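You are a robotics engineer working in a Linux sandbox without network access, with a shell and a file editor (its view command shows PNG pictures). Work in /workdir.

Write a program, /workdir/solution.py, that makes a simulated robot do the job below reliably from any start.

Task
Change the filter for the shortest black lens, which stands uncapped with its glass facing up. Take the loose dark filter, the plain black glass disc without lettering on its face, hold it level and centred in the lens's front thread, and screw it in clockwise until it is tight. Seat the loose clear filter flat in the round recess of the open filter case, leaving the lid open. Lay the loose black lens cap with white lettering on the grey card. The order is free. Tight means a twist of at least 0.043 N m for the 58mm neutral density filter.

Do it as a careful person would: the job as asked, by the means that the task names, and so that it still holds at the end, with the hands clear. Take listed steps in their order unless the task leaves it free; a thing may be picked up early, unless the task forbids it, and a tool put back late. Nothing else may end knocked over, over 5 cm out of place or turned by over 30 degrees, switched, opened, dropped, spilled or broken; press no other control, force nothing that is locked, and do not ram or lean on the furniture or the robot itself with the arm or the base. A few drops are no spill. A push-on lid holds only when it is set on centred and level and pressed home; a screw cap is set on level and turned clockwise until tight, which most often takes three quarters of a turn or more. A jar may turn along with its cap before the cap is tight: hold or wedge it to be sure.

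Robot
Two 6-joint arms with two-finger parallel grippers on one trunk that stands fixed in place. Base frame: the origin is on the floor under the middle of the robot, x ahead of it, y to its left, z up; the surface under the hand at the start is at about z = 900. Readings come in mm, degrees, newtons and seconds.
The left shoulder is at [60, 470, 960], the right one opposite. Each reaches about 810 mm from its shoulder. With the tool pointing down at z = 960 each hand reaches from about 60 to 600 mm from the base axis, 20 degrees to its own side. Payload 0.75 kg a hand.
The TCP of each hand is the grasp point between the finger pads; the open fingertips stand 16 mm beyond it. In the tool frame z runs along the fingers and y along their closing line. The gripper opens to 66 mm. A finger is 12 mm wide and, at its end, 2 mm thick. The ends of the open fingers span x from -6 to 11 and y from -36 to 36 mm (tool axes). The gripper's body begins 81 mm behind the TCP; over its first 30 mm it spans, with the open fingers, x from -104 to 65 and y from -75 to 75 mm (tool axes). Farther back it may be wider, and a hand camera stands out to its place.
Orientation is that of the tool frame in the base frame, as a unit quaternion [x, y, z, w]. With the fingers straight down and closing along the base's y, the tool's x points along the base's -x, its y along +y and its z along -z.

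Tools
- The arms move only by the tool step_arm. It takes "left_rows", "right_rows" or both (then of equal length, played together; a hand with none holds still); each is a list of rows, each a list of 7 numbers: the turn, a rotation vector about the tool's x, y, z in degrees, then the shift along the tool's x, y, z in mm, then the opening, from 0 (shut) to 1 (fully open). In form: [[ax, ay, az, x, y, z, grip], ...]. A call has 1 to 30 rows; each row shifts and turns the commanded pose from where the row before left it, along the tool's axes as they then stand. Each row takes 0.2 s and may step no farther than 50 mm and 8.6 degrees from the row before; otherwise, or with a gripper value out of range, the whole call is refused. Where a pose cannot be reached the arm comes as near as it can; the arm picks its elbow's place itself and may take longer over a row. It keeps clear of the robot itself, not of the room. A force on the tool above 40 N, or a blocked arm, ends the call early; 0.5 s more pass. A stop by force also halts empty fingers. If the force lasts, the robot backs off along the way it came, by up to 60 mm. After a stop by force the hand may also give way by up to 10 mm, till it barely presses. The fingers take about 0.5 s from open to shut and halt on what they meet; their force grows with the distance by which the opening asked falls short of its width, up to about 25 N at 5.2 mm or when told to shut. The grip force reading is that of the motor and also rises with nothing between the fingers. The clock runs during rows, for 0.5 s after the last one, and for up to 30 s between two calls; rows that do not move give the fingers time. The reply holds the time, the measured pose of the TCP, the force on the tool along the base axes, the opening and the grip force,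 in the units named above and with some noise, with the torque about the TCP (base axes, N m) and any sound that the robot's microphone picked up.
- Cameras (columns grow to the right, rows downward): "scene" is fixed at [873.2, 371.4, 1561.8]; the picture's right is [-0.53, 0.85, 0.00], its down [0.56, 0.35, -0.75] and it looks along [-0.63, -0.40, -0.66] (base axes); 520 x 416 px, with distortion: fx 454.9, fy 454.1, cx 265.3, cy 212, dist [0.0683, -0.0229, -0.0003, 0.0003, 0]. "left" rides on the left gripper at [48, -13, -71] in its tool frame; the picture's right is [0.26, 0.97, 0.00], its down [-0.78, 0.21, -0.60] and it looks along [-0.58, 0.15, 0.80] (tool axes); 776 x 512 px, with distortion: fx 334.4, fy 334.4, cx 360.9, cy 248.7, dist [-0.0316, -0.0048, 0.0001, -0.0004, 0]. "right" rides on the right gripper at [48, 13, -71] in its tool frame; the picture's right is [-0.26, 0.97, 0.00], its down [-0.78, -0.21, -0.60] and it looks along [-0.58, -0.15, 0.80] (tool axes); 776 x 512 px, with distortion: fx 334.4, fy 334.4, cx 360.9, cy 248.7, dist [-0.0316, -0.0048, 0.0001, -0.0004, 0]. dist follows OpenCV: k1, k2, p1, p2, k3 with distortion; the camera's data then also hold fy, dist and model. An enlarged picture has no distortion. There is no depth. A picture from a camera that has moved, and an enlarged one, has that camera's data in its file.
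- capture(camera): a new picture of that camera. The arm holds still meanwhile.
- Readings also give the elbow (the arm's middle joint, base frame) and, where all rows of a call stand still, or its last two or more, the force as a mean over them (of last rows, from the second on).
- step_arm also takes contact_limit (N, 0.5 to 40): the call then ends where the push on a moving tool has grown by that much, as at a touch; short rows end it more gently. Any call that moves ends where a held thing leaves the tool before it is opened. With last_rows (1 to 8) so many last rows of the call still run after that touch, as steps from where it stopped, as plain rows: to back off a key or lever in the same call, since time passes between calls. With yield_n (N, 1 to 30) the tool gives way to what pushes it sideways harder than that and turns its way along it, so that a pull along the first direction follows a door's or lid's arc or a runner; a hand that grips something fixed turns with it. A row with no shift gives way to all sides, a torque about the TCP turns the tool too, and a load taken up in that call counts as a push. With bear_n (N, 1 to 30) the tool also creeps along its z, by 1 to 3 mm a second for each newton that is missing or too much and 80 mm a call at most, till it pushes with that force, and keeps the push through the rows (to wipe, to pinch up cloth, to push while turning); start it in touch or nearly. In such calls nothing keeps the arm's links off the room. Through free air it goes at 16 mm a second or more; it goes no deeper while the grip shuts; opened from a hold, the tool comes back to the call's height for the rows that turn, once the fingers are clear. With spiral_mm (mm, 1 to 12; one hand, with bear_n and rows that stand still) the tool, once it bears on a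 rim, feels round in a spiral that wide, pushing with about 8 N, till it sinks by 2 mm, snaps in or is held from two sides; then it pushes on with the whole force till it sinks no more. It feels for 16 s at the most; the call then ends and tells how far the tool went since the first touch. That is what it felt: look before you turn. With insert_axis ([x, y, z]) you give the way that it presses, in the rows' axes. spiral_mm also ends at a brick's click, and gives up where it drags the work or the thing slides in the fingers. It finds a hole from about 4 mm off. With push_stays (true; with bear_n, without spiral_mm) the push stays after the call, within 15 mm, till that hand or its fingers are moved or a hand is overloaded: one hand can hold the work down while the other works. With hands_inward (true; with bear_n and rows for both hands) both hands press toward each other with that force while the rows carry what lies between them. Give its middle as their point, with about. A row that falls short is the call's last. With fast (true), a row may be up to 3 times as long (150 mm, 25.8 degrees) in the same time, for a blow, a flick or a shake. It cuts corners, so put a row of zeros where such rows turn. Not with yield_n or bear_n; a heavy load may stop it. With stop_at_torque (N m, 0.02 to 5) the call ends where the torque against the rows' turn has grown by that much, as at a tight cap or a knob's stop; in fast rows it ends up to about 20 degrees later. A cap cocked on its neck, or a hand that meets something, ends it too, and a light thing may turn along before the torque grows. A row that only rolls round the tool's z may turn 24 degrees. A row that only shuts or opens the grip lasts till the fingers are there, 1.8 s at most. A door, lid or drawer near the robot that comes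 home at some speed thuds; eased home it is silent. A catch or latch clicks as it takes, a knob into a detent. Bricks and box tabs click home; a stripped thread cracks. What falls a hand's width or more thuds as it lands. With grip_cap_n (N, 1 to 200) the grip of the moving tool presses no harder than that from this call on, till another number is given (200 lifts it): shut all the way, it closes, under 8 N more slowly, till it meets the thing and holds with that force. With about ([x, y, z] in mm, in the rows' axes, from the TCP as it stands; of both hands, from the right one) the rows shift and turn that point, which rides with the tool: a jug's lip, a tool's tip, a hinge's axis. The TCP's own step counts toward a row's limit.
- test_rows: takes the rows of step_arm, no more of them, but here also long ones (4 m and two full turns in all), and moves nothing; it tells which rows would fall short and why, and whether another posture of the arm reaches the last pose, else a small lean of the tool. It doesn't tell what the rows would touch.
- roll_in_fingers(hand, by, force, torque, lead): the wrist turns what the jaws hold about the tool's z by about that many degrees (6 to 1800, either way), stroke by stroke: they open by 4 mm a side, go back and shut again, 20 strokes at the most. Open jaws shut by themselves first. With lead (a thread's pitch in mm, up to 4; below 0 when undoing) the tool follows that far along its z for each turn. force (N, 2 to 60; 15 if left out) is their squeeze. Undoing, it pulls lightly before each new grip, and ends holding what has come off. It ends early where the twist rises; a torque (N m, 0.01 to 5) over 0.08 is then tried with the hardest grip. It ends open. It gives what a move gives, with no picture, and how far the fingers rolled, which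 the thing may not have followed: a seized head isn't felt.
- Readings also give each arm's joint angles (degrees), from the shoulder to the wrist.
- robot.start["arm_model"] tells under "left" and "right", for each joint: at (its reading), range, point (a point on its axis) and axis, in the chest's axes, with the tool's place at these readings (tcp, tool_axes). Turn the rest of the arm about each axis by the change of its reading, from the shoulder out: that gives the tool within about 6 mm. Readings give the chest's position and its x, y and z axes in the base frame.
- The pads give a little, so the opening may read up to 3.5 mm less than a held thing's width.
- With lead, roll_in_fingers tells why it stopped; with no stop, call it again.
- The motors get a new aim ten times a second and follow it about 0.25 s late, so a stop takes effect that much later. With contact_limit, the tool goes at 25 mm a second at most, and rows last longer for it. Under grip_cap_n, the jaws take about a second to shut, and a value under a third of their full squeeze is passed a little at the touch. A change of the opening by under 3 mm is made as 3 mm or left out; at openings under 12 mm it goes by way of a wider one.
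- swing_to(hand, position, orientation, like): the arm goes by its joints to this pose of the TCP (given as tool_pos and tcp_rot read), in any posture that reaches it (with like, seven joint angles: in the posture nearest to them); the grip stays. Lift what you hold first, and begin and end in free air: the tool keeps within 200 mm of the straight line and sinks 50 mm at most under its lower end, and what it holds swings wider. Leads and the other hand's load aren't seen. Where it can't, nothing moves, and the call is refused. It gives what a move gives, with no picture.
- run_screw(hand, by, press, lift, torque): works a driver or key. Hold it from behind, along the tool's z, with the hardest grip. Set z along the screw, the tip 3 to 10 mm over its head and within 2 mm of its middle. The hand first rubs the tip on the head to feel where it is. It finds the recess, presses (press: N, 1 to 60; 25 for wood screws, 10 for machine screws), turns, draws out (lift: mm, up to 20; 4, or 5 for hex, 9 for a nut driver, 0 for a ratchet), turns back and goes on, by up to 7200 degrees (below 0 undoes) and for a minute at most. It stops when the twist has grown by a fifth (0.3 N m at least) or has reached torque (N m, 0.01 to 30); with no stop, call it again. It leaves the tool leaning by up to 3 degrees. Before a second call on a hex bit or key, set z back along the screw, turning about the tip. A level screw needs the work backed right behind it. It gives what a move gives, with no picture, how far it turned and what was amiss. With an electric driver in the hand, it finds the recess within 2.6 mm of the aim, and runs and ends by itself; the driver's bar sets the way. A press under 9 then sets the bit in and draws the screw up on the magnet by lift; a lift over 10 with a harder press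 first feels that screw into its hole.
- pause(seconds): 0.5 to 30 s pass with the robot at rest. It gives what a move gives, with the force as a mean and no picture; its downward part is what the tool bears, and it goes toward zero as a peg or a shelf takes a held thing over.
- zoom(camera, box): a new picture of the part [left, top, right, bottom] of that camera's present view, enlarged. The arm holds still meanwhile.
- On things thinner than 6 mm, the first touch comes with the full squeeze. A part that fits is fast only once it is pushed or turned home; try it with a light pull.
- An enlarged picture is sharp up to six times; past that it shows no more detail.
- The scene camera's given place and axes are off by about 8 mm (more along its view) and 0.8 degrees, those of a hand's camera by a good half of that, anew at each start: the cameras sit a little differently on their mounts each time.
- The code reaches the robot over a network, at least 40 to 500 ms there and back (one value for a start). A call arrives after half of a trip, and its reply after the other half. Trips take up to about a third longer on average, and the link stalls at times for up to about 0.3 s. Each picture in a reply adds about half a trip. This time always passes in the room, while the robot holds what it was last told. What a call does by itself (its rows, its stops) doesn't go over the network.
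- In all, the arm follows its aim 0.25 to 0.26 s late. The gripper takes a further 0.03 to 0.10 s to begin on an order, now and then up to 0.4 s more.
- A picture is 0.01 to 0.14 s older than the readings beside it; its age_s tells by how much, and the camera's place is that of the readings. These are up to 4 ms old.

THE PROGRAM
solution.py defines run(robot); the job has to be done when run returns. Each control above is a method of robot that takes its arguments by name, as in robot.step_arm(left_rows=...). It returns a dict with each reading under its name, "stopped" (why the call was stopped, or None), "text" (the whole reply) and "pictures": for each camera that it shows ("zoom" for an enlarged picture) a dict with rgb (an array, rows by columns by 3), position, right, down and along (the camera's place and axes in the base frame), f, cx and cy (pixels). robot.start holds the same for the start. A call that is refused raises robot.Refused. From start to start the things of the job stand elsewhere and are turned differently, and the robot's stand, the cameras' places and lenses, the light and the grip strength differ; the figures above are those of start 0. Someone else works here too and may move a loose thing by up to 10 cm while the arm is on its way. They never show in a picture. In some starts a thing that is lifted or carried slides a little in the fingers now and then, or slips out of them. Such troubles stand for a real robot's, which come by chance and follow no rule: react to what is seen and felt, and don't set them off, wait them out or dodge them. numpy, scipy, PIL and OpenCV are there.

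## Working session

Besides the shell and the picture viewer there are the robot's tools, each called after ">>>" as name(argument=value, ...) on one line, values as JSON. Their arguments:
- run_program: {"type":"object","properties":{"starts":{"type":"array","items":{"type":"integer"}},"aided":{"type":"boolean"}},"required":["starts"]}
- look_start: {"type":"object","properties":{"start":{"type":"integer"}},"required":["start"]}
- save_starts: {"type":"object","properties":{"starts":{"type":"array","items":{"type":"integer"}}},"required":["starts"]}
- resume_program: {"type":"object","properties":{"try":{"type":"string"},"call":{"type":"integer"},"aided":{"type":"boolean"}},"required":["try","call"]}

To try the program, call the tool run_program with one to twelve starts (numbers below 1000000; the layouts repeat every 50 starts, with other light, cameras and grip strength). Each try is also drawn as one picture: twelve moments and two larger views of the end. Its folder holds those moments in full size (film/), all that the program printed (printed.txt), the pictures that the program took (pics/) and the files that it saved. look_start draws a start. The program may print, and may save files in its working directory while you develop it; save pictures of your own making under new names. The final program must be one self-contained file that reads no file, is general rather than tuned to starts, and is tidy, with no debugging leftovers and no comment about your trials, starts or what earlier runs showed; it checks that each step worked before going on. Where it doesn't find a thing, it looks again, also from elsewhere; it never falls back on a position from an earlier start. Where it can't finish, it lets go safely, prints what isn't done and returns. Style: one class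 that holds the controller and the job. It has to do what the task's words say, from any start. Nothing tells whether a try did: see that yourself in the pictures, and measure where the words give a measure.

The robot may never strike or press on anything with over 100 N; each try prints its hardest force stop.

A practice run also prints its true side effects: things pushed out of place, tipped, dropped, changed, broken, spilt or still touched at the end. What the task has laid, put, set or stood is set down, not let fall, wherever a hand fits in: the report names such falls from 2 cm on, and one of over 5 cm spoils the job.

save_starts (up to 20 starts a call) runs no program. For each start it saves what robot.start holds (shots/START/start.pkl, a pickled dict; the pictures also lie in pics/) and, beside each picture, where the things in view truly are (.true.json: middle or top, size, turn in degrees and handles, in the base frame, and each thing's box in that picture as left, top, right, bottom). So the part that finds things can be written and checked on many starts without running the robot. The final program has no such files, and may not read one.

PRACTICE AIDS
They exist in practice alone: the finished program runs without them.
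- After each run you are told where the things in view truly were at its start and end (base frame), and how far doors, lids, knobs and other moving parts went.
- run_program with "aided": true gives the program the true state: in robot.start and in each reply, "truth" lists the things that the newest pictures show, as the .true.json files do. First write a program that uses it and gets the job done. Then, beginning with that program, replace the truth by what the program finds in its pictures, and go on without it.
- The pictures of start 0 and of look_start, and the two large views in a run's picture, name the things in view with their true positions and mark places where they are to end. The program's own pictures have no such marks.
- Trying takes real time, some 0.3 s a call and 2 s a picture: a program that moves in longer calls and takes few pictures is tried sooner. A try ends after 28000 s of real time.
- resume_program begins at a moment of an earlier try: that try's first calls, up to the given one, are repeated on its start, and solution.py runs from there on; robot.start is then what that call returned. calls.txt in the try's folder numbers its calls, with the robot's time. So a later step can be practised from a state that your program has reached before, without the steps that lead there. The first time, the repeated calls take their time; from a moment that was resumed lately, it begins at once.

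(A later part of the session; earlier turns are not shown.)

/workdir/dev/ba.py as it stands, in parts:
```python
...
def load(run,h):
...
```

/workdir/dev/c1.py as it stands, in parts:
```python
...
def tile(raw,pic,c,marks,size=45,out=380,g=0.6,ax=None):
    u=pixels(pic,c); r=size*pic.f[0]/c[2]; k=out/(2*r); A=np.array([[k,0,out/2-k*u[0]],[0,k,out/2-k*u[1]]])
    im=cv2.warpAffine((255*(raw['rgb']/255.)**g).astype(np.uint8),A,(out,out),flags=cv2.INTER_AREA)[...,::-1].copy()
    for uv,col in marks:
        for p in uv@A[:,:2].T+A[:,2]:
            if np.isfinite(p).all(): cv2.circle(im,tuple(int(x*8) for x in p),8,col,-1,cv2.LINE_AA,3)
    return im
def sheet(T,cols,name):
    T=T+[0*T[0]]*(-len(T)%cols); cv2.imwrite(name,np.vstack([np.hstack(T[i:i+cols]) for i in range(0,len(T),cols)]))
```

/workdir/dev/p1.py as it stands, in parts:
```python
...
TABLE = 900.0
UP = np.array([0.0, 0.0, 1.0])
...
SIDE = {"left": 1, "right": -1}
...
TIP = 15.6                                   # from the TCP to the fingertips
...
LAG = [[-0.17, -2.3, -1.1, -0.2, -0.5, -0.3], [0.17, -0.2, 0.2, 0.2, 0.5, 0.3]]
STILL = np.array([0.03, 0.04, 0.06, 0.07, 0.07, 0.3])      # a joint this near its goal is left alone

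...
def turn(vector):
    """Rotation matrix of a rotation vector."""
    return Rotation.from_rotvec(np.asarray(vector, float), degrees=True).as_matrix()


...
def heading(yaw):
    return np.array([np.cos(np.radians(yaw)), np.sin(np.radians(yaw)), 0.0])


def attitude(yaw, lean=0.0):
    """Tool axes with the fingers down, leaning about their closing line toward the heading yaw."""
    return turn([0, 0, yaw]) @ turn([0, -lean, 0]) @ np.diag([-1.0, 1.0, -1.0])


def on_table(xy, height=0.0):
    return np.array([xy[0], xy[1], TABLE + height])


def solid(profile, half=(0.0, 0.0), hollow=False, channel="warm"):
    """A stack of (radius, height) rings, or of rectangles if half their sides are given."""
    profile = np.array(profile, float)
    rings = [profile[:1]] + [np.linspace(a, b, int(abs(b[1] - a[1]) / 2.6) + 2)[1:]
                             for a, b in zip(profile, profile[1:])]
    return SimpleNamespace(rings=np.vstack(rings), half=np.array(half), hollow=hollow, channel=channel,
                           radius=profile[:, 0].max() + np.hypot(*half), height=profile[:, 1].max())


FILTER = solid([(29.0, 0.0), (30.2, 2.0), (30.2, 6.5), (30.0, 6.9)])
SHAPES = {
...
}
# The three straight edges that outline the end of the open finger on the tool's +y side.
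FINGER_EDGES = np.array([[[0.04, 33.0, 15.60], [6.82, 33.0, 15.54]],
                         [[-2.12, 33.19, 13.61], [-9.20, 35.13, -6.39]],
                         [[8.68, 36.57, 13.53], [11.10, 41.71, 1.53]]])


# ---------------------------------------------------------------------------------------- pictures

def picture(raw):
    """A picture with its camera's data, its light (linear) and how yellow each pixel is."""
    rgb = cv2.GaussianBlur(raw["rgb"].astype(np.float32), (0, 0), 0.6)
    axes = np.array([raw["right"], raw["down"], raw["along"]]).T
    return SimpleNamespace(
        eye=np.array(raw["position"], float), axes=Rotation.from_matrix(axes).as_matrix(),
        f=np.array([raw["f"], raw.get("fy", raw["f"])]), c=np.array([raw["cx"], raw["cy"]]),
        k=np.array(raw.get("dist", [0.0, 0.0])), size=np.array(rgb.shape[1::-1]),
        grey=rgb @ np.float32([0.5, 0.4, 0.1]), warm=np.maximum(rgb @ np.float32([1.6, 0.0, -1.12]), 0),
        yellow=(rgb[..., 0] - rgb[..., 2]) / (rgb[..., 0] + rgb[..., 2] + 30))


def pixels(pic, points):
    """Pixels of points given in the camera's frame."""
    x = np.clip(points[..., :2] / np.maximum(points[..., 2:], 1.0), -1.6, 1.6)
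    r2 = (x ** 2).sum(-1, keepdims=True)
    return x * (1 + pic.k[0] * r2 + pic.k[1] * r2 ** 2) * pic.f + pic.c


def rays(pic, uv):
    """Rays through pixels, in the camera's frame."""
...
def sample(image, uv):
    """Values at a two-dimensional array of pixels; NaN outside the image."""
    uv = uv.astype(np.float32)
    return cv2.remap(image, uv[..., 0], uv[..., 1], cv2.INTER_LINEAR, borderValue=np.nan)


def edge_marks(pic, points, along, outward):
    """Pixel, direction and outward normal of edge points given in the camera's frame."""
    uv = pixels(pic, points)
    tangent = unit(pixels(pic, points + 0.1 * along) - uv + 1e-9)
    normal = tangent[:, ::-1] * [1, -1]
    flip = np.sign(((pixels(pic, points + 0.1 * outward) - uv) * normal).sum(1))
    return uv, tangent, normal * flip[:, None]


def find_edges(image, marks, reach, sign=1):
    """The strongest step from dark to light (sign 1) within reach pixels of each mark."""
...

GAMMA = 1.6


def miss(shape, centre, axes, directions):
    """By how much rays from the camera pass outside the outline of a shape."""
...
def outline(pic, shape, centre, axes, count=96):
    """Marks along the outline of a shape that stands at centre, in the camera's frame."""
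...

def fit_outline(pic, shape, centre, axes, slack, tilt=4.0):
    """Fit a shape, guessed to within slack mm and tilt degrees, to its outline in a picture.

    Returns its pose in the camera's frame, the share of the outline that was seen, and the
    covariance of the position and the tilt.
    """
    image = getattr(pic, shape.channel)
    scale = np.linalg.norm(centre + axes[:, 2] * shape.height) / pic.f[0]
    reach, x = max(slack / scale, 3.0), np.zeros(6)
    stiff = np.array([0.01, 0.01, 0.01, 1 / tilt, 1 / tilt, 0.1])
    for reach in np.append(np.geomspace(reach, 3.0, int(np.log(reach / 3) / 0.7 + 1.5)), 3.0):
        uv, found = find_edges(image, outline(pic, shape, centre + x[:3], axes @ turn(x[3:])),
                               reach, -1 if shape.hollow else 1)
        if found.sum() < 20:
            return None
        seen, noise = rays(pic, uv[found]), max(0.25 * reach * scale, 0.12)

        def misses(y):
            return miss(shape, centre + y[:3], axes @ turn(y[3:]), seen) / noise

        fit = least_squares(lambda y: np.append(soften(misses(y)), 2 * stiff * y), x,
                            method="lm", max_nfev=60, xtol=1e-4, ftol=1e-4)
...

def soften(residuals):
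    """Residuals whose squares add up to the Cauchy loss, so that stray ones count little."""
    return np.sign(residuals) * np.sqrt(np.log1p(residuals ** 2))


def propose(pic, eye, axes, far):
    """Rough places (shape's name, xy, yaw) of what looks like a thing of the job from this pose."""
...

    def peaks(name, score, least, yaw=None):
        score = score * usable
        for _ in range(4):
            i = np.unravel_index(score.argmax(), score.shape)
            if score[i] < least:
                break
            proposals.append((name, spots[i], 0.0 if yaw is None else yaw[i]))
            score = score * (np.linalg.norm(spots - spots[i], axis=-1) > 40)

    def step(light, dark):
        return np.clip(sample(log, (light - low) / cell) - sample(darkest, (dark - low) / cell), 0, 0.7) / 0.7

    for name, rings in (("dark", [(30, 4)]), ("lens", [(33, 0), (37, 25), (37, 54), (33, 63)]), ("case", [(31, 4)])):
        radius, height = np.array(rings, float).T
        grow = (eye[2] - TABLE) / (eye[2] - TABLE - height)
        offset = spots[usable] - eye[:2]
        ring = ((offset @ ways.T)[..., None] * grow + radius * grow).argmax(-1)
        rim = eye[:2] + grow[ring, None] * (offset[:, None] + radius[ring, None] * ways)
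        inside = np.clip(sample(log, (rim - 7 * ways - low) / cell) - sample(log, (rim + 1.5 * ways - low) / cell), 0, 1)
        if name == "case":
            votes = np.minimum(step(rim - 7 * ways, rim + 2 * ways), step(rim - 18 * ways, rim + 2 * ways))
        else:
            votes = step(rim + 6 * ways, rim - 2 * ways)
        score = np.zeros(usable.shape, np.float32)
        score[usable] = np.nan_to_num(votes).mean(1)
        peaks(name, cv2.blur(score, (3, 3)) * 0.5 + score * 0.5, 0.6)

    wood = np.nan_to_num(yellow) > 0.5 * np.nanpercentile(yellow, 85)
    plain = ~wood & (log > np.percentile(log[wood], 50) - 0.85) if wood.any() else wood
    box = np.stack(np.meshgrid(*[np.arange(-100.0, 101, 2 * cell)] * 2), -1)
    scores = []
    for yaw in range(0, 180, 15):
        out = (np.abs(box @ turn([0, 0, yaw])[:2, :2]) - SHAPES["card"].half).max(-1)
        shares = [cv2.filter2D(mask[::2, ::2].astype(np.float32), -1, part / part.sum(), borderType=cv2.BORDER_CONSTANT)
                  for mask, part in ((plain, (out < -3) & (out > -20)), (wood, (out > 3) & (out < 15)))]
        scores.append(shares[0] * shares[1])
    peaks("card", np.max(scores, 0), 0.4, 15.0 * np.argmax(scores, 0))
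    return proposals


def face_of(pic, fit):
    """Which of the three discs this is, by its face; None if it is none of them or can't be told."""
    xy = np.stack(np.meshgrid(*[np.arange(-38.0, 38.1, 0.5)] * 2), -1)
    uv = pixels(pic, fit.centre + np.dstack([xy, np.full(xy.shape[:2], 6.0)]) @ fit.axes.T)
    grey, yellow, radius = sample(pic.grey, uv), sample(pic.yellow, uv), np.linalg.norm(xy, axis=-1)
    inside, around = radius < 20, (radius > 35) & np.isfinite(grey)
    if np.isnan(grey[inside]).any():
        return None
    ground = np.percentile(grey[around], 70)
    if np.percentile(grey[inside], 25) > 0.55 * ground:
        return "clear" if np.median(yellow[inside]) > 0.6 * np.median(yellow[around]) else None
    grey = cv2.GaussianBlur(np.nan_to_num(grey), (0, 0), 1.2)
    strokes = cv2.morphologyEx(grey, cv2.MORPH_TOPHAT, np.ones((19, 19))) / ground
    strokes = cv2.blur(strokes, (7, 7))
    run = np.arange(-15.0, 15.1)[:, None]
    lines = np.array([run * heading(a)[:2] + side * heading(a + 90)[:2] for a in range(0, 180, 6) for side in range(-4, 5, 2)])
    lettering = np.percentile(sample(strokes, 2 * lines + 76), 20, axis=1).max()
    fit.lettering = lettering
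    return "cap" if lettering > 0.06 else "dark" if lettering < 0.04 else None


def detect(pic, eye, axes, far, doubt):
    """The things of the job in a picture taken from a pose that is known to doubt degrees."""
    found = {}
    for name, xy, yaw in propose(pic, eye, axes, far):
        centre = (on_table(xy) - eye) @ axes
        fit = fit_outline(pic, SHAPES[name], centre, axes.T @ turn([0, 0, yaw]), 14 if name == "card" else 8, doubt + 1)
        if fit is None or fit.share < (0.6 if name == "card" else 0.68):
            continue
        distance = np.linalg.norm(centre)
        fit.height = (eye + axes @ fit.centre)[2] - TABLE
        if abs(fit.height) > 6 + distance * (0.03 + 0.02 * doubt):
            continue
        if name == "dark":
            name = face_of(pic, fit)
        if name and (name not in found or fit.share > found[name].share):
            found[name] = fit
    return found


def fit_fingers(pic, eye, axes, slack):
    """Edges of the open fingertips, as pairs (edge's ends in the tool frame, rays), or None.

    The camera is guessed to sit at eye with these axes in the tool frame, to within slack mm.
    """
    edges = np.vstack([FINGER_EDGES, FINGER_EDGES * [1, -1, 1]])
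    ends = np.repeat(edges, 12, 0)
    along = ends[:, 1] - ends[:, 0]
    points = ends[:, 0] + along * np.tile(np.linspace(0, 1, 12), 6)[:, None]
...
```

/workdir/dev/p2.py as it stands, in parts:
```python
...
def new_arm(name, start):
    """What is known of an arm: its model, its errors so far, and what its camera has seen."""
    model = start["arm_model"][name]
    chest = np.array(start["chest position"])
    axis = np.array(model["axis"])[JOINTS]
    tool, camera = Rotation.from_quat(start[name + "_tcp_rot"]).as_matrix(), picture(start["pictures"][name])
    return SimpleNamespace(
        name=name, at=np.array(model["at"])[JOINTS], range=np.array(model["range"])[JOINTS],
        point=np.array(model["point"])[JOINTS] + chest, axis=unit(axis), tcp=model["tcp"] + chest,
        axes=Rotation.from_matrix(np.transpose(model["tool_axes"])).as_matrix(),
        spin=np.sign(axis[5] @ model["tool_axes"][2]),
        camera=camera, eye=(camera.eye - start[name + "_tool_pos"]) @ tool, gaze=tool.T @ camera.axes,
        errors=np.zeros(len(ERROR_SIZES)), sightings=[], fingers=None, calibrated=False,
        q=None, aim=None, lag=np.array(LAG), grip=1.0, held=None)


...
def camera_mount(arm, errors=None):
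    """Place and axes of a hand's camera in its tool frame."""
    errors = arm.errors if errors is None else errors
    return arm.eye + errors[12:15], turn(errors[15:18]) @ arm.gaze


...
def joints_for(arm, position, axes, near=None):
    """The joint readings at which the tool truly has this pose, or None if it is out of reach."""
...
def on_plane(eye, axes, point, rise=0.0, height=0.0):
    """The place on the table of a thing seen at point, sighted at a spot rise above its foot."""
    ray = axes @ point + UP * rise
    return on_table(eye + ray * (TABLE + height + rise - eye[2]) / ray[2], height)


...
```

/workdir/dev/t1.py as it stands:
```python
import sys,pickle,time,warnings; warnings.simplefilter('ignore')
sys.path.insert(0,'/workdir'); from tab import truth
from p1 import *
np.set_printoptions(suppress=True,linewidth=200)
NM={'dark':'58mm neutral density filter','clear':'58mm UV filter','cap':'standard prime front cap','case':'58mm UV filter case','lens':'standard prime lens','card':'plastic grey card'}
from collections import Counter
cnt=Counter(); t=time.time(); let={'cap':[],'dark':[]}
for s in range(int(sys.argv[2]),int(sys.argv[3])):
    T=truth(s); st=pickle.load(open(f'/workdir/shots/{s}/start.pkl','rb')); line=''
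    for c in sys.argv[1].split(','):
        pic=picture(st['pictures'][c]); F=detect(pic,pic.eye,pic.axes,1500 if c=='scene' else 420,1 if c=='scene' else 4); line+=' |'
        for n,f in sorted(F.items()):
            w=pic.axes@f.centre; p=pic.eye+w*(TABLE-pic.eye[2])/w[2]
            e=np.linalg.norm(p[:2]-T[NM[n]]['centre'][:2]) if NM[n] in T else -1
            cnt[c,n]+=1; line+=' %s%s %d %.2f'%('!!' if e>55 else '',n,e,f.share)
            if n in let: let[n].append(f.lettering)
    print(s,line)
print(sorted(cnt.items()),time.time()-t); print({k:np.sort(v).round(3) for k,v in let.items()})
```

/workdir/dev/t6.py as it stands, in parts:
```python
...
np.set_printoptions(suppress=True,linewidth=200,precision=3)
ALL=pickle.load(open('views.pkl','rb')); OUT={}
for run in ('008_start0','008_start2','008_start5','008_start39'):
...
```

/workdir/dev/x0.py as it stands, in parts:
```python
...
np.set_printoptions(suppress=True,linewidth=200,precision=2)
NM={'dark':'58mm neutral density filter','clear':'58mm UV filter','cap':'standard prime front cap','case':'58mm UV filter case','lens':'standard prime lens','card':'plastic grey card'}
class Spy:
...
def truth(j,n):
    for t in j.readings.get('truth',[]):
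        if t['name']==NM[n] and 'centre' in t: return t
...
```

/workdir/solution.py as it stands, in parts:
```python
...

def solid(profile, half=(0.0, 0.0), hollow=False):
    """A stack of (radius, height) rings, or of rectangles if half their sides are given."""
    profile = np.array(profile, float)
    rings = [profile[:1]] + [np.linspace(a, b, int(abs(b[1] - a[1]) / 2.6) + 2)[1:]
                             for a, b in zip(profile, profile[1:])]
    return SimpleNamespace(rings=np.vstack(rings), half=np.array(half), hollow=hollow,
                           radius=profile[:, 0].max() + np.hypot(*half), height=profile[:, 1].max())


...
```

```bash
cd /workdir/dev; cp p1.py p1_old.py; python3 - <<'E'
s=open('p1.py').read()
s=s.replace("warm=np.maximum(rgb @ np.float32([1.6, 0.0, -1.12]), 0),","warm=np.maximum(rgb @ np.float32([1.9, 0.0, -1.62]), 0) + 10,")
s=s.replace('''def solid(profile, half=(0.0, 0.0), hollow=False, channel="warm"):''','''def solid(profile, half=(0.0, 0.0), hollow=False):''')
s=s.replace(" hollow=hollow, channel=channel,"," hollow=hollow,")
s=s.replace("    image = getattr(pic, shape.channel)\n","")
s=s.replace("""        uv, found = find_edges(image, outline(pic, shape, centre + x[:3], axes @ turn(x[3:])),
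                               reach, -1 if shape.hollow else 1)
""","""        marks = outline(pic, shape, centre + x[:3], axes @ turn(x[3:]))
        (uv, found), (other, seen) = [find_edges(image, marks, reach, -1 if shape.hollow else 1)
                                      for image in (pic.warm, pic.grey)]
        uv, found = np.where(found[:, None], uv, other), found | seen
""")
open('p1.py','w').write(s)
E
cat > c8.py <<'E'
exec(open('c1.py').read())
V=pickle.load(open('close_l.pkl','rb'))
S=[v for v in V if v.kind=='seat']; T=[]
CASE=solid([(0,3)],half=(33.5,37)); AP=solid([(26.3,5)],hollow=True); RIM=solid([(30.0,7.1)])
for v in S:
    if v.name=='open': continue
    pic=picture(v.raw); c=(v.P-v.eye)@v.ax
    f=fit_outline(pic,CASE,c,v.ax.T@turn([0,0,-131]),4,1); C=v.eye+v.ax@f.centre
    z=9 if v.name.startswith('hover') else 3
    out='%-20s case %s %.2f'%(v.name,C,f.share); M=[(outline(pic,CASE,f.centre,f.axes)[0][::2],(0,255,0))]
    for sh in (AP,RIM):
        g=fit_outline(pic,sh,(on_table(C)+UP*z-v.eye)@v.ax,v.ax.T,4,3)
        if g: out+=' | %s tilt %s %.2f'%(v.eye+v.ax@(g.centre+5*g.axes[:,2])-5*UP-C,np.degrees((v.ax@g.axes)[:2,2]),g.share); M.append((outline(pic,sh,g.centre,g.axes)[0][::2],(0,0,255)))
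    print(out); T.append(tile(v.raw,pic,c+5*v.ax[2],M,42,500,0.6))
sheet([T[i] for i in (0,2,3,5,6,8)],3,'../v/a.png')
E
python3 c8.py
python3 - <<'E'
import pickle
log=pickle.load(open('/workdir/runs/020_start0/log.pkl','rb'))
for n,k,o,x in log:
    if n=='zoom': print(o.keys(),{a:b for a,b in o['pictures']['zoom'].items() if a!='rgb'}); break
E
```

```text
hover [0, 0, 0]      case [511.33 247.35 900.03] 0.61 | [-0.21  0.49  4.78] tilt [ 3.18 -1.8 ] 0.67 | [0.1  0.34 7.84] tilt [-0.45 -0.2 ] 0.53
down                 case [511.55 247.05 899.69] 0.74 | [-0.73  0.09  0.1 ] tilt [ 4.32 -1.38] 0.64 | [-0.01 -0.09  2.42] tilt [-0.49  1.9 ] 0.36
up                   case [510.79 246.83 900.41] 0.81 | [-0.91 -0.01  0.73] tilt [ 4.72 -1.46] 0.70 | [-0.5   0.52  5.8 ] tilt [-1.84 -3.58] 0.41
hover [1, 0, 0]      case [510.69 246.02 900.3 ] 0.58 | [1.09 0.64 4.29] tilt [ 3.58 -1.44] 0.67 | [1.41 0.52 7.46] tilt [-1.14 -0.37] 0.57
down                 case [510.72 245.98 899.65] 0.67 | [ 0.48 -0.24  1.85] tilt [4.32 1.15] 0.65 | [ 1.33 -0.28  2.36] tilt [-1.69  1.74] 0.51
up                   case [510.58 246.37 900.22] 0.75 | [ 0.37 -0.18  2.15] tilt [ 4.79 -0.2 ] 0.70 | [0.91 0.12 4.27] tilt [-1.29 -0.92] 0.50
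hover [0, 1.6, 0]    case [512.46 246.61 900.37] 0.66 | [-1.76  1.64  4.97] tilt [3.26 0.17] 0.72 | [-1.7   1.59  8.29] tilt [-0.08  0.49] 0.62
down                 case [512.62 246.57 899.64] 0.75 | [-3.06  1.54  4.98] tilt [ 4.13 -0.97] 0.93 | [-2.23  1.07  6.25] tilt [-0.07 -1.11] 0.34
up                   case [512.4  246.85 900.13] 0.80 | [-2.91  1.21  1.78] tilt [ 7.45 -2.25] 0.58 | [-3.71  1.57 11.7 ] tilt [ 4.25 -0.22] 0.30
hover [-2.2, 0, 0]   case [514.17 247.94 900.42] 0.65 | [-1.32 -0.77  0.94] tilt [-3.26 -1.42] 0.65 | [-5.08 -1.36 10.1 ] tilt [3.85 1.16] 0.57
down                 case [513.41 248.48 900.17] 0.81 | [-2.07 -1.4  -0.34] tilt [0.48 2.43] 0.52 | [-4.37 -2.09  5.84] tilt [2.55 2.02] 0.40
up                   case [512.48 245.99 900.28] 0.75 | [-4.91 -0.63  5.64] tilt [4.54 0.83] 0.89 | [-5.1   0.83 12.25] tilt [ 1.46 -4.71] 0.42
hover [0, -3, 0]     case [514.25 247.24 899.82] 0.51 | [-5.35  3.76  9.67] tilt [-3.87  2.81] 0.65 | [ 0.58 -1.54 13.5 ] tilt [0.03 0.11] 0.09
down                 case [514.27 247.24 900.02] 0.54 | [ 3.83 -5.01 -5.34] tilt [-0.75 -4.79] 0.48 | [0.65 0.51 8.23] tilt [0.43 1.48] 0.09
up                   case [511.8  245.59 900.32] 0.64 | [-1.48 -3.87  3.78] tilt [6.41 4.52] 0.74 | [-1.99 -1.66 11.58] tilt [ 3.27 -3.08] 0.45
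dict_keys(['stopped', 'text', '2.76 times; it has an f, cx and cy of its own', 'truth', 'pictures']) {'position': array([ 430.8,   79.8, 1086.9]), 'right': array([-0.7546, -0.6556,  0.0279]), 'down': array([-0.5414,  0.646 ,  0.5381]), 'along': array([-0.3708,  0.3909, -0.8424]), 'f': 923.8, 'cx': 388.6, 'cy': 603.3, 'age_s': 0.039}
```

View /workdir/v/a.png

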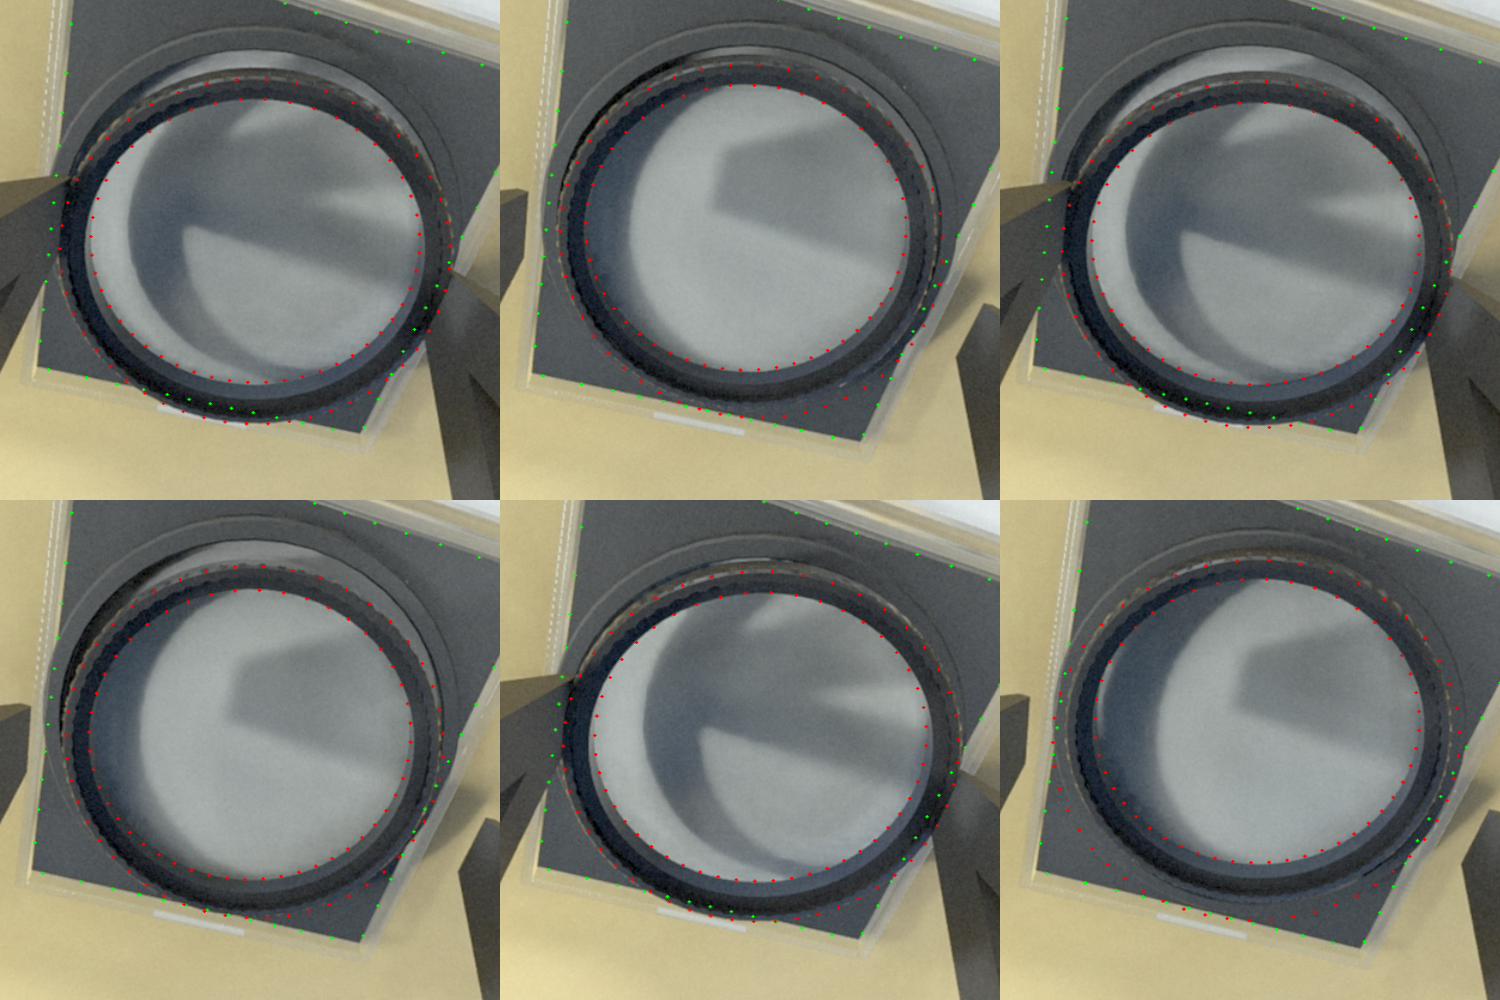

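```bash
cd /workdir/dev; python3 - <<'E'
s=open('p1.py').read()
a=s.index("FILTER = solid("); b=s.index("# The three straight edges")
s=s[:a]+'''# Seen from above, a wall mirrors the table and only the top rim shows; seen aslant, the whole body does.
RIMS = {
    "clear": solid([(30.0, 7.0)]),
    "dark": solid([(30.0, 7.0)]),
    "cap": solid([(30.05, 7.0)]),
    "lens": solid([(34.66, 60.6), (33.1, 63.0)]),
    "case": solid([(0.0, 3.0)], half=(33.5, 37.0)),
    "card": solid([(0.0, 2.0)], half=(65.0, 50.0)),
}
BODIES = {
    "dark": solid([(29.0, 0.0), (30.0, 2.0), (30.0, 7.0)]),
    "lens": solid([(33.0, 0.0), (33.4, 14.0), (36.5, 25.0), (36.5, 54.3), (34.7, 60.5), (33.1, 63.0)]),
}
APERTURE = solid([(26.3, 5.0)], hollow=True)              # the opening of a filter's ring
'''+s[b:]
s=s.replace('''                         [[8.68, 36.57, 13.53], [11.10, 41.71, 1.53]]])
''','''                         [[8.68, 36.57, 13.53], [11.10, 41.71, 1.53]]])
FINGER = np.array([(x, y, TIP - back) for back in range(0, 96, 6)
                   for x in (-2 - 0.35 * back, 9 + 0.2 * back) for y in (33, 36 + 0.43 * back)])
HAND = np.vstack([FINGER, FINGER * [1, -1, 1], [(64, y, -58) for y in range(-36, 37, 18)],
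                  [(x, y, -81) for x in range(-104, 66, 24) for y in range(-75, 76, 25)]])
''')
s=s.replace("GAMMA = 1.6\n\n\n","")
s=s.replace("STILL = np","GAMMA = 1.6                                  # from a pixel's value to its light\nSTILL = np")
s=s.replace('''"""A picture with its camera's data, its light (linear) and how yellow each pixel is."""''','''"""A picture with its camera's data; wood is bright in "warm" even where it lies in shadow."""''')
s=s.replace('''def edge_marks(''','''def hide_fingers(pic, eye, axes):
    """Blank the open fingers in the picture of a camera that sits at eye in the tool frame."""
    for side in (1, -1):
        hull = cv2.convexHull(pixels(pic, (FINGER[:48] * [1, side, 1] - eye) @ axes).astype(np.int32))
        for image in (pic.grey, pic.warm, pic.yellow):
            cv2.fillConvexPoly(image, hull, np.nan)


def edge_marks(''')
a=s.index("def fit_outline("); b=s.index("def soften(")
s=s[:a]+'''def fit_outline(pic, shape, centre, axes, slack, tilt=4.0, rise=100.0):
    """Fit a shape to its outline, from a guess that is good to slack mm, tilt degrees and rise mm of height.

    Returns its pose in the camera's frame, the share of the outline that was seen, and the
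    covariance of the position and the tilt.
    """
    scale = np.linalg.norm(centre + axes[:, 2] * shape.height) / pic.f[0]
    reach, x = max(slack / scale, 3.0), np.zeros(6)
    stiff = 2 / np.array([100, 100, rise, tilt, tilt, 10])
    for reach in np.append(np.geomspace(reach, 3.0, int(np.log(reach / 3) / 0.7 + 1.5)), 3.0):
        marks = outline(pic, shape, centre + axes @ x[:3], axes @ turn(x[3:]))
        (uv, found), (other, also) = [find_edges(image, marks, reach, -1 if shape.hollow else 1)
                                      for image in (pic.warm, pic.grey)]
        uv, found = np.where(found[:, None], uv, other), found | also
        if found.sum() < 20:
            return None
        seen, noise = rays(pic, uv[found]), max(0.25 * reach * scale, 0.12)

        def misses(y):
            return miss(shape, centre + axes @ y[:3], axes @ turn(y[3:]), seen) / noise

        fit = least_squares(lambda y: np.append(soften(misses(y)), stiff * y), x,
                            method="lm", max_nfev=60, xtol=1e-4, ftol=1e-4)
        x = fit.x
    good = np.abs(misses(x)) < 1.6
    rows, centre = fit.jac[:-6][good], centre + axes @ x[:3]
    rows[:, :3] = rows[:, :3] @ axes.T
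    cover = np.linalg.inv(rows.T @ rows * 0.6 + np.diag([0.01, 0.01, 0.01, 0.003, 0.003, 0.01]))[:5, :5]
    cover[:3, :3] += np.outer(centre, centre) * (0.001 + 0.3 * scale / shape.radius) ** 2
    return SimpleNamespace(centre=centre, axes=axes @ turn(x[3:]), share=good.sum() / len(found), cover=cover)


'''+s[b:]
s=s.replace("        inside = np.clip(sample(log, (rim - 7 * ways - low) / cell) - sample(log, (rim + 1.5 * ways - low) / cell), 0, 1)\n","")
a=s.index("    def peaks(name"); b=s.index("    def step(light")
s=s[:a]+'''    def peaks(score, least):
        score = score * usable
        for _ in range(4):
            i = np.unravel_index(score.argmax(), score.shape)
            if score[i] < least:
                break
            yield i
            score = score * (np.linalg.norm(spots - spots[i], axis=-1) > 40)

'''+s[b:]
s=s.replace('''        peaks(name, cv2.blur(score, (3, 3)) * 0.5 + score * 0.5, 0.6)
''','''        for i in peaks(cv2.blur(score, (3, 3)) * 0.5 + score * 0.5, 0.6):
            around = np.nan_to_num(sample(log, (spots[i] + 42 * ways[None] - low) / cell))[0]
            yaw = np.angle(around @ (ways @ [1, 1j]) ** 4, deg=True) / 4
            proposals += [(name, spots[i], yaw + extra) for extra in ((0, 90) if name == "case" else (0,))]
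''')
s=s.replace('''    peaks("card", np.max(scores, 0), 0.4, 15.0 * np.argmax(scores, 0))
    return proposals''','''    return proposals + [("card", spots[i], 15.0 * np.argmax(scores, 0)[i]) for i in peaks(np.max(scores, 0), 0.4)]''')
s=s.replace('SHAPES["card"]','RIMS["card"]')
s=s.replace("    fit.lettering = lettering\n","")
a=s.index("def detect("); b=s.index("def fit_fingers(")
s=s[:a]+'''def detect(pic, eye, axes, far, doubt):
    """The things of the job in a picture taken from a pose that is known to doubt degrees."""
    found = {}
    for kind, xy, yaw in propose(pic, eye, axes, far):
        centre = (on_table(xy) - eye) @ axes
        distance = np.linalg.norm(centre)
        steep = eye[2] - TABLE > 0.75 * distance
        for shape in [BODIES.get(kind, RIMS[kind])] + [RIMS[kind]] * bool(steep and kind in BODIES):
            fit = fit_outline(pic, shape, centre, axes.T @ turn([0, 0, yaw]), 14 if kind == "card" else 8, doubt + 1)
            if fit is None or fit.share < (0.6 if kind == "card" else 0.68):
                continue
            if abs((eye + axes @ fit.centre)[2] - TABLE) > 6 + distance * (0.03 + 0.02 * doubt):
                continue
            name = face_of(pic, fit) if kind == "dark" else kind
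            if name and (name not in found or fit.share > found[name].share):
                found[name] = fit
    return found


'''+s[b:]
s=s.replace("ground = np.percentile(grey[around], 70)","ground = np.percentile(grey[around], 70)").replace("    if np.isnan(grey[inside]).any():","    if np.isnan(grey[inside]).any() or not around.any():")
open('p1.py','w').write(s)
E
cat > t7.py <<'E'
exec(open('c1.py').read())
from collections import Counter
ALL=pickle.load(open('views.pkl','rb')); cnt=Counter(); E={}; t=time.time(); T=[]
arms={}
for run,h,raw,eye,ax,P,yaw,q in ALL:
    if (run,h) not in arms: arms[run,h]=new_arm(h,pickle.load(open('../shots/%s/start.pkl'%run.split('start')[1],'rb')))
    pic=picture(raw); hide_fingers(pic,*camera_mount(arms[run,h])); F=detect(pic,eye,ax,400,1)
    for n in P:
        c=(P[n]-eye)@ax; rr=RIMS[n].radius
        pts=(P[n]+np.array([rr*heading(a) for a in range(0,360,30)])-eye)@ax
        vis=np.isfinite(sample(pic.grey,pixels(pic,pts)[None])).all() and np.linalg.norm((P[n]-eye)[:2])<330 and pts[:,2].min()>10
        if vis: cnt[n,'vis']+=1; cnt[n,'hit']+=n in F
        if vis and n not in F: T.append(tile(raw,pic,c,[],rr*1.6,200)); cv2.putText(T[-1],n,(3,15),0,.5,(0,0,255))
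        if n in F:
            e=on_plane(eye,ax,F[n].centre)-P[n]; E.setdefault(n,[]).append(np.linalg.norm(e))
            if np.linalg.norm(e)>15: print('false',run,h,n,e,F[n].share); T.append(tile(raw,pic,F[n].centre,[],rr*1.6,200)); cv2.putText(T[-1],'FALSE '+n,(3,15),0,.5,(0,0,255))
print(sorted(cnt.items()),time.time()-t); print({n:(len(e),np.percentile(e,[50,95,100]).round(1)) for n,e in E.items()}); sheet(T[:32],8,'../v/a.png')
E
python3 t7.py; sed -i 's/^            if n in let.*$//; s/; print({k:np.sort.*$//' t1.py; python3 t1.py scene 0 60 | grep -E '!!|\[\('
```

```text
[(('cap', 'hit'), 38), (('cap', 'vis'), 38), (('card', 'hit'), 22), (('card', 'vis'), 22), (('case', 'hit'), 34), (('case', 'vis'), 34), (('clear', 'hit'), 61), (('clear', 'vis'), 61), (('dark', 'hit'), 62), (('dark', 'vis'), 62), (('lens', 'hit'), 39), (('lens', 'vis'), 52)] 36.94236183166504
{'dark': (67, array([0.3, 1.8, 2.6])), 'cap': (47, array([0.2, 0.6, 1. ])), 'card': (68, array([0.8, 1.4, 2.1])), 'lens': (45, array([1. , 2.2, 2.6])), 'clear': (63, array([0.2, 0.5, 1.5])), 'case': (51, array([0.4, 0.9, 1.3]))}
0  | card 8 1.00 case 6 1.00 clear 6 1.00 !!dark 172 0.79 lens 12 0.91
15  | card 10 1.00 case 13 1.00 !!dark 148 1.00 lens 10 0.94
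20  | card 18 1.00 case 16 1.00 !!dark 130 1.00 lens 24 1.00
23  | card 26 1.00 case 26 0.99 clear 26 1.00 !!dark 166 1.00 lens 30 0.85
25  | card 9 1.00 case 10 1.00 !!clear 451 1.00 dark 9 1.00 lens 11 0.96
43  | card 17 1.00 case 16 1.00 !!clear 462 1.00 lens 23 1.00
56  | card 9 0.94 case 8 1.00 clear 12 1.00 !!dark 90 1.00 lens 13 0.99
[(('scene', 'cap'), 37), (('scene', 'card'), 60), (('scene', 'case'), 60), (('scene', 'clear'), 49), (('scene', 'dark'), 55), (('scene', 'lens'), 60)] 28.856967210769653
```

View /workdir/v/a.png

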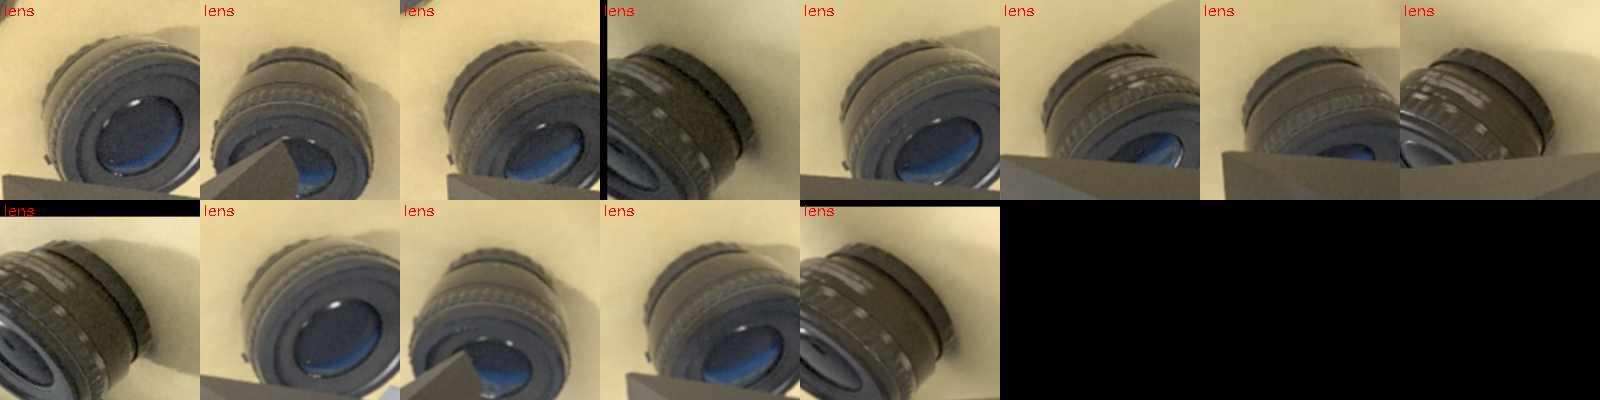

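```bash
cd /workdir/dev; python3 - <<'E'
s=open('p1.py').read()
s=s.replace('''    for name, rings in (("dark", [(30, 4)]), ("lens", [(33, 0), (37, 25), (37, 54), (33, 63)]), ("case", [(31, 4)])):''',
'''    for name, rings in (("dark", [(30, 4)]), ("case", [(31, 4)]), ("lens", [(35, 60)]),
                        ("lens", [(33, 0), (37, 25), (37, 54), (33, 63)])):''')
open('p1.py','w').write(s)
E
python3 t7.py
cat > a7.py <<'E'
exec(open('c1.py').read())
sys.path.insert(0,'/workdir'); from tab import truth
N={'dark':'58mm neutral density filter','clear':'58mm UV filter','cap':'standard prime front cap','case':'58mm UV filter case','lens':'standard prime lens','card':'plastic grey card'}
st=pickle.load(open('../shots/0/start.pkl','rb')); A=[new_arm(h,st) for h in SIDE]
def need(a,P,z):
    az=np.degrees(np.arctan2(*(P-a.point[1])[1::-1]))
    for l in range(0,46,2):
        ax=attitude(az,l)
        if joints_for(a,P+UP*z-ax@[4,0,TIP],ax) is not None: return l
    return 99
for s in range(50):
    T=truth(s); print('%2d'%s,' | '.join('%s %2d %2d'%(n,*[need(a,on_table(T[N[n]]['centre']),66 if n=='lens' else 8) for a in A]) for n in ('clear','case','cap','card','dark','lens')).replace('99','--'))
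print([pickle.load(open('../shots/%d/start.pkl'%s,'rb'))['chest position'] for s in range(8)])
E
python3 a7.py
```

```text
[(('cap', 'hit'), 38), (('cap', 'vis'), 38), (('card', 'hit'), 22), (('card', 'vis'), 22), (('case', 'hit'), 34), (('case', 'vis'), 34), (('clear', 'hit'), 61), (('clear', 'vis'), 61), (('dark', 'hit'), 62), (('dark', 'vis'), 62), (('lens', 'hit'), 39), (('lens', 'vis'), 52)] 47.24292349815369
{'dark': (67, array([0.3, 1.8, 2.6])), 'cap': (47, array([0.2, 0.6, 1. ])), 'card': (68, array([0.8, 1.4, 2.1])), 'lens': (45, array([1. , 2.2, 2.6])), 'clear': (63, array([0.2, 0.5, 1.5])), 'case': (51, array([0.4, 0.9, 1.3]))}
 0 clear  0 30 | case  0 -- | cap 26  0 | card 38 12 | dark --  0 | lens 30  0
 1 clear  0 38 | case  0 -- | cap --  0 | card 20 -- | dark 36  0 | lens  8  0
 2 clear  0 38 | case  0 -- | cap --  0 | card 18 -- | dark --  0 | lens 26  0
 3 clear  0 40 | case  0 -- | cap --  0 | card 10 -- | dark 36  0 | lens  8  0
 4 clear  0 24 | case  0 -- | cap --  0 | card  2  2 | dark --  0 | lens 30  0
 5 clear  0 36 | case  0 -- | cap 20  0 | card  4 40 | dark 36  0 | lens  8  0
 6 clear  0 14 | case  0 -- | cap --  0 | card 10 36 | dark --  0 | lens 30  0
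 7 clear  4 12 | case  0 36 | cap 42  0 | card --  6 | dark --  0 | lens --  0
 8 clear  0 36 | case  0 -- | cap --  0 | card 12 -- | dark 36  0 | lens  8  0
 9 clear  0 16 | case  0 -- | cap --  0 | card 32 10 | dark --  0 | lens 30  0
10 clear  0 24 | case  0 -- | cap --  0 | card 16 -- | dark --  0 | lens 36  0
11 clear  0 24 | case  0 -- | cap --  0 | card 20 -- | dark --  0 | lens 36  0
12 clear  0 16 | case  0 40 | cap --  0 | card 34 14 | dark --  0 | lens 30  0
13 clear  0 40 | case  0 -- | cap --  0 | card 14 -- | dark 36  0 | lens  8  0
14 clear  0 36 | case  0 -- | cap --  0 | card 26 16 | dark --  0 | lens 20  0
15 clear  0 20 | case  0 -- | cap --  0 | card 10 42 | dark --  0 | lens 30  0
16 clear  0 42 | case  0 -- | cap 32  0 | card  8 -- | dark 36  0 | lens  8  0
17 clear  0 38 | case  0 -- | cap 36  0 | card 22 -- | dark 36  0 | lens  8  0
18 clear  0 10 | case  0 -- | cap --  0 | card 14 34 | dark --  0 | lens 30  0
19 clear  0 38 | case  0 -- | cap --  0 | card 12 -- | dark 36  0 | lens  8  0
20 clear  0 22 | case  0 -- | cap --  0 | card 14 -- | dark --  0 | lens 30  0
21 clear  0 28 | case  0 -- | cap 38  0 | card 32 16 | dark --  0 | lens 30  0
22 clear  0 -- | case  0 -- | cap 28  0 | card 18 32 | dark 36  0 | lens  8  0
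23 clear  0 28 | case  0 -- | cap 30  0 | card  8 42 | dark --  0 | lens 20  0
24 clear  0 42 | case  0 -- | cap --  0 | card 12 -- | dark 36  0 | lens  8  0
25 clear  0 32 | case  0 -- | cap --  0 | card 32 20 | dark --  0 | lens 20  0
26 clear  0 40 | case  0 -- | cap --  0 | card  6 -- | dark 36  0 | lens  8  0
27 clear  0 42 | case  0 -- | cap 18  0 | card 20 -- | dark 36  0 | lens  8  0
28 clear  4  4 | case  0 -- | cap --  0 | card -- 26 | dark --  0 | lens --  0
29 clear  0 12 | case  0 -- | cap --  0 | card  8 36 | dark --  0 | lens 30  0
30 clear  0 -- | case  0 -- | cap --  0 | card 18 -- | dark 36  0 | lens  8  0Traceback (most recent call last):
  File "/workdir/dev/a7.py", line 12, in <module>
    T=truth(s); print('%2d'%s,' | '.join('%s %2d %2d'%(n,*[need(a,on_table(T[N[n]]['centre']),66 if n=='lens' else 8) for a in A]) for n in ('clear','case','cap','card','dark','lens')).replace('99','--'))
                              ~~~~~~~~~~^^^^^^^^^^^^^^^^^^^^^^^^^^^^^^^^^^^^^^^^^^^^^^^^^^^^^^^^^^^^^^^^^^^^^^^^^^^^^^^^^^^^^^^^^^^^^^^^^^^^^^^^^^^^^^^^^^^^^^^^^^^^^^^^^^^^^^^^^^^^^^^^
  File "/workdir/dev/a7.py", line 12, in <genexpr>
    T=truth(s); print('%2d'%s,' | '.join('%s %2d %2d'%(n,*[need(a,on_table(T[N[n]]['centre']),66 if n=='lens' else 8) for a in A]) for n in ('clear','case','cap','card','dark','lens')).replace('99','--'))
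                                                                           ~^^^^^^
KeyError: '58mm UV filter case'
```

```bash
cd /workdir/dev; sed -i "s/for s in range(50):/for s in range(31,50):/; s/for n in ('clear','case','cap','card','dark','lens'))/for n in ('clear','case','cap','card','dark','lens') if N[n] in T)/" a7.py; python3 a7.py
cat > t8.py <<'E'
exec(open('c1.py').read())
ALL=pickle.load(open('views.pkl','rb')); T=[]
for run,h,raw,eye,ax,P,yaw,q in ALL:
    a=new_arm(h,pickle.load(open('../shots/%s/start.pkl'%run.split('start')[1],'rb')))
    c=(P['lens']-eye)@ax
    if np.linalg.norm(c)>330 or c[2]<100: continue
    pic=picture(raw); hide_fingers(pic,*camera_mount(a))
    pts=(P['lens']+np.array([37*heading(a)+UP*z for a in range(0,360,30) for z in (0,60)])-eye)@ax
    if np.isfinite(sample(pic.grey,pixels(pic,pts)[None])).mean()<.9: continue
    pr=[np.linalg.norm(xy-P['lens'][:2]) for k,xy,y in propose(pic,eye,ax,400) if k=='lens']
    fs=[fit_outline(pic,S['lens'],c,ax.T,8,2) for S in (BODIES,RIMS)]
    print(run,h,'ang %.0f d %.0f'%(np.degrees(np.arccos((eye[2]-900)/np.linalg.norm(c))),np.linalg.norm(c)),np.round(pr),[(round(f.share,2),round((eye+ax@f.centre)[2]-900)) for f in fs if f],'lens' in detect(pic,eye,ax,400,1))
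E
python3 t8.py | sed 's/np.float64//g'
```

```text
31 clear  0  0 | cap --  0 | card -- 20 | dark --  0 | lens --  0
32 clear  0 -- | case  0 -- | cap --  0 | card 10 -- | dark 36  0 | lens  8  0
33 clear  0 10 | case  0 -- | cap --  0 | card --  8 | dark --  0 | lens 42  0
34 clear  0 -- | case  0 -- | cap --  0 | card  2 -- | dark 36  0 | lens  8  0
35 clear  0 10 | case  0 -- | cap 20  0 | card 18 42 | dark --  0 | lens 30  0
36 clear  0 -- | case  0 -- | cap --  0 | card 18 -- | dark 36  0 | lens  8  0
37 clear  0 20 | case  0 -- | cap --  0 | card 38 12 | dark --  0 | lens 30  0
38 clear  0 36 | case  0 -- | cap 10  0 | card 22 -- | dark --  0 | lens 26  0
39 clear  0 28 | case  0 -- | cap --  0 | card 38 14 | dark --  0 | lens 30  0
40 clear  0 18 | case  0 -- | cap 34  0 | card 22 40 | dark --  0 | lens 30  0
41 clear  0 34 | case  0 -- | cap --  0 | card 20 36 | dark --  0 | lens 20  0
42 clear  4 10 | case  0 -- | cap --  0 | card -- 14 | dark --  0 | lens --  0
43 clear  0 -- | case  0 -- | cap --  0 | card 22 -- | dark 36  0 | lens  8  0
44 clear  0 -- | case  0 -- | cap 20  0 | card 16 -- | dark 14  6 | lens  0 22
45 clear  0 34 | case  0 -- | cap 34  0 | card  8 44 | dark --  0 | lens 20  0
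46 clear  0 18 | case  0 -- | cap --  0 | card 20 32 | dark --  0 | lens 30  0
47 clear  0 22 | case  0 38 | cap --  0 | card 26 12 | dark --  0 | lens 30  0
48 clear  0  4 | case  0 40 | cap --  0 | card -- 18 | dark --  0 | lens --  0
49 clear  0 28 | case  0 -- | cap --  0 | card 16 42 | dark --  0 | lens 30  0
[[-0.0, -0.1, 960.1], [-0.1, 0.1, 959.9], [0.0, -0.1, 960.1], [0.0, 0.1, 960.0], [-0.1, 0.0, 960.0], [-0.0, -0.0, 960.0], [0.1, 0.1, 960.2], [-0.1, 0.0, 960.0]]
008_start0 right ang 19 d 311 [1. 1.] [((0.79), -6), ((0.95), 1)] True
008_start0 right ang 10 d 220 [4. 3.] [((0.67), -4), ((0.81), 1)] True
008_start0 right ang 35 d 262 [2. 2.] [((0.82), -2), ((0.71), 7)] True
008_start0 right ang 34 d 206 [2. 2.] [((0.84), -2), ((0.82), 0)] True
008_start0 right ang 18 d 245 [2. 2.] [((0.36), -6), ((0.75), 1)] True
008_start0 right ang 35 d 300 [  3. 305.   3.] [((0.9), -3), ((0.84), 0)] True
008_start2 right ang 24 d 280 [3. 3.] [((0.68), -3), ((0.76), 7)] True
008_start2 right ang 17 d 207 [3. 1.] [((0.56), -5), ((0.94), 0)] True
008_start2 right ang 27 d 241 [3. 1.] [((0.81), -3), ((0.89), 6)] True
008_start2 right ang 43 d 267 [2. 2.] [((0.92), -2), ((0.82), 0)] True
008_start2 right ang 44 d 217 [1. 1.] [((0.82), -1), ((0.83), 0)] True
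008_start2 right ang 41 d 269 [3. 1.] [((0.81), -2), ((0.65), 0)] True
008_start2 right ang 44 d 278 [2. 2.] [((0.92), -1), ((0.77), 0)] True
008_start2 right ang 29 d 239 [1. 1.] [((0.8), -2), ((0.8), 6)] True
008_start2 left ang 56 d 314 [5. 2.] [((0.92), -1), ((0.62), -4)] True
008_start5 right ang 33 d 266 [2. 2.] [((0.71), -3), ((0.55), 8)] True
008_start5 right ang 34 d 264 [2. 2.] [((0.89), -3), ((0.82), 0)] True
008_start5 right ang 33 d 190 [1. 3.] [((0.65), -1), ((0.86), 0)] True
008_start5 right ang 30 d 249 [3. 2.] [((0.89), -3), ((0.89), 0)] True
008_start5 right ang 28 d 283 [3. 1.] [((0.92), -3), ((0.9), 0)] True
008_start5 right ang 34 d 277 [1. 1.] [((0.94), -3), ((0.8), 0)] True
008_start5 right ang 22 d 274 [1. 3.] [((0.78), -3), ((0.99), 0)] True
008_start39 right ang 19 d 310 [5. 3.] [((0.74), -6), ((0.93), 0)] True
008_start39 right ang 9 d 217 [3. 3.] [((0.7), -4), ((0.84), 0)] True
008_start39 right ang 22 d 254 [2. 2.] [((0.65), -3), ((0.82), -1)] True
008_start39 right ang 36 d 261 [2. 2.] [((0.89), -3), ((0.81), 0)] True
008_start39 right ang 33 d 203 [2. 2.] [((0.74), -1), ((0.76), 0)] True
008_start39 right ang 35 d 290 [3. 3.] [((0.9), -3), ((0.81), 1)] True
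008_start39 left ang 50 d 298 [4. 3.] [((0.72), -1), ((0.55), 1)] True
```

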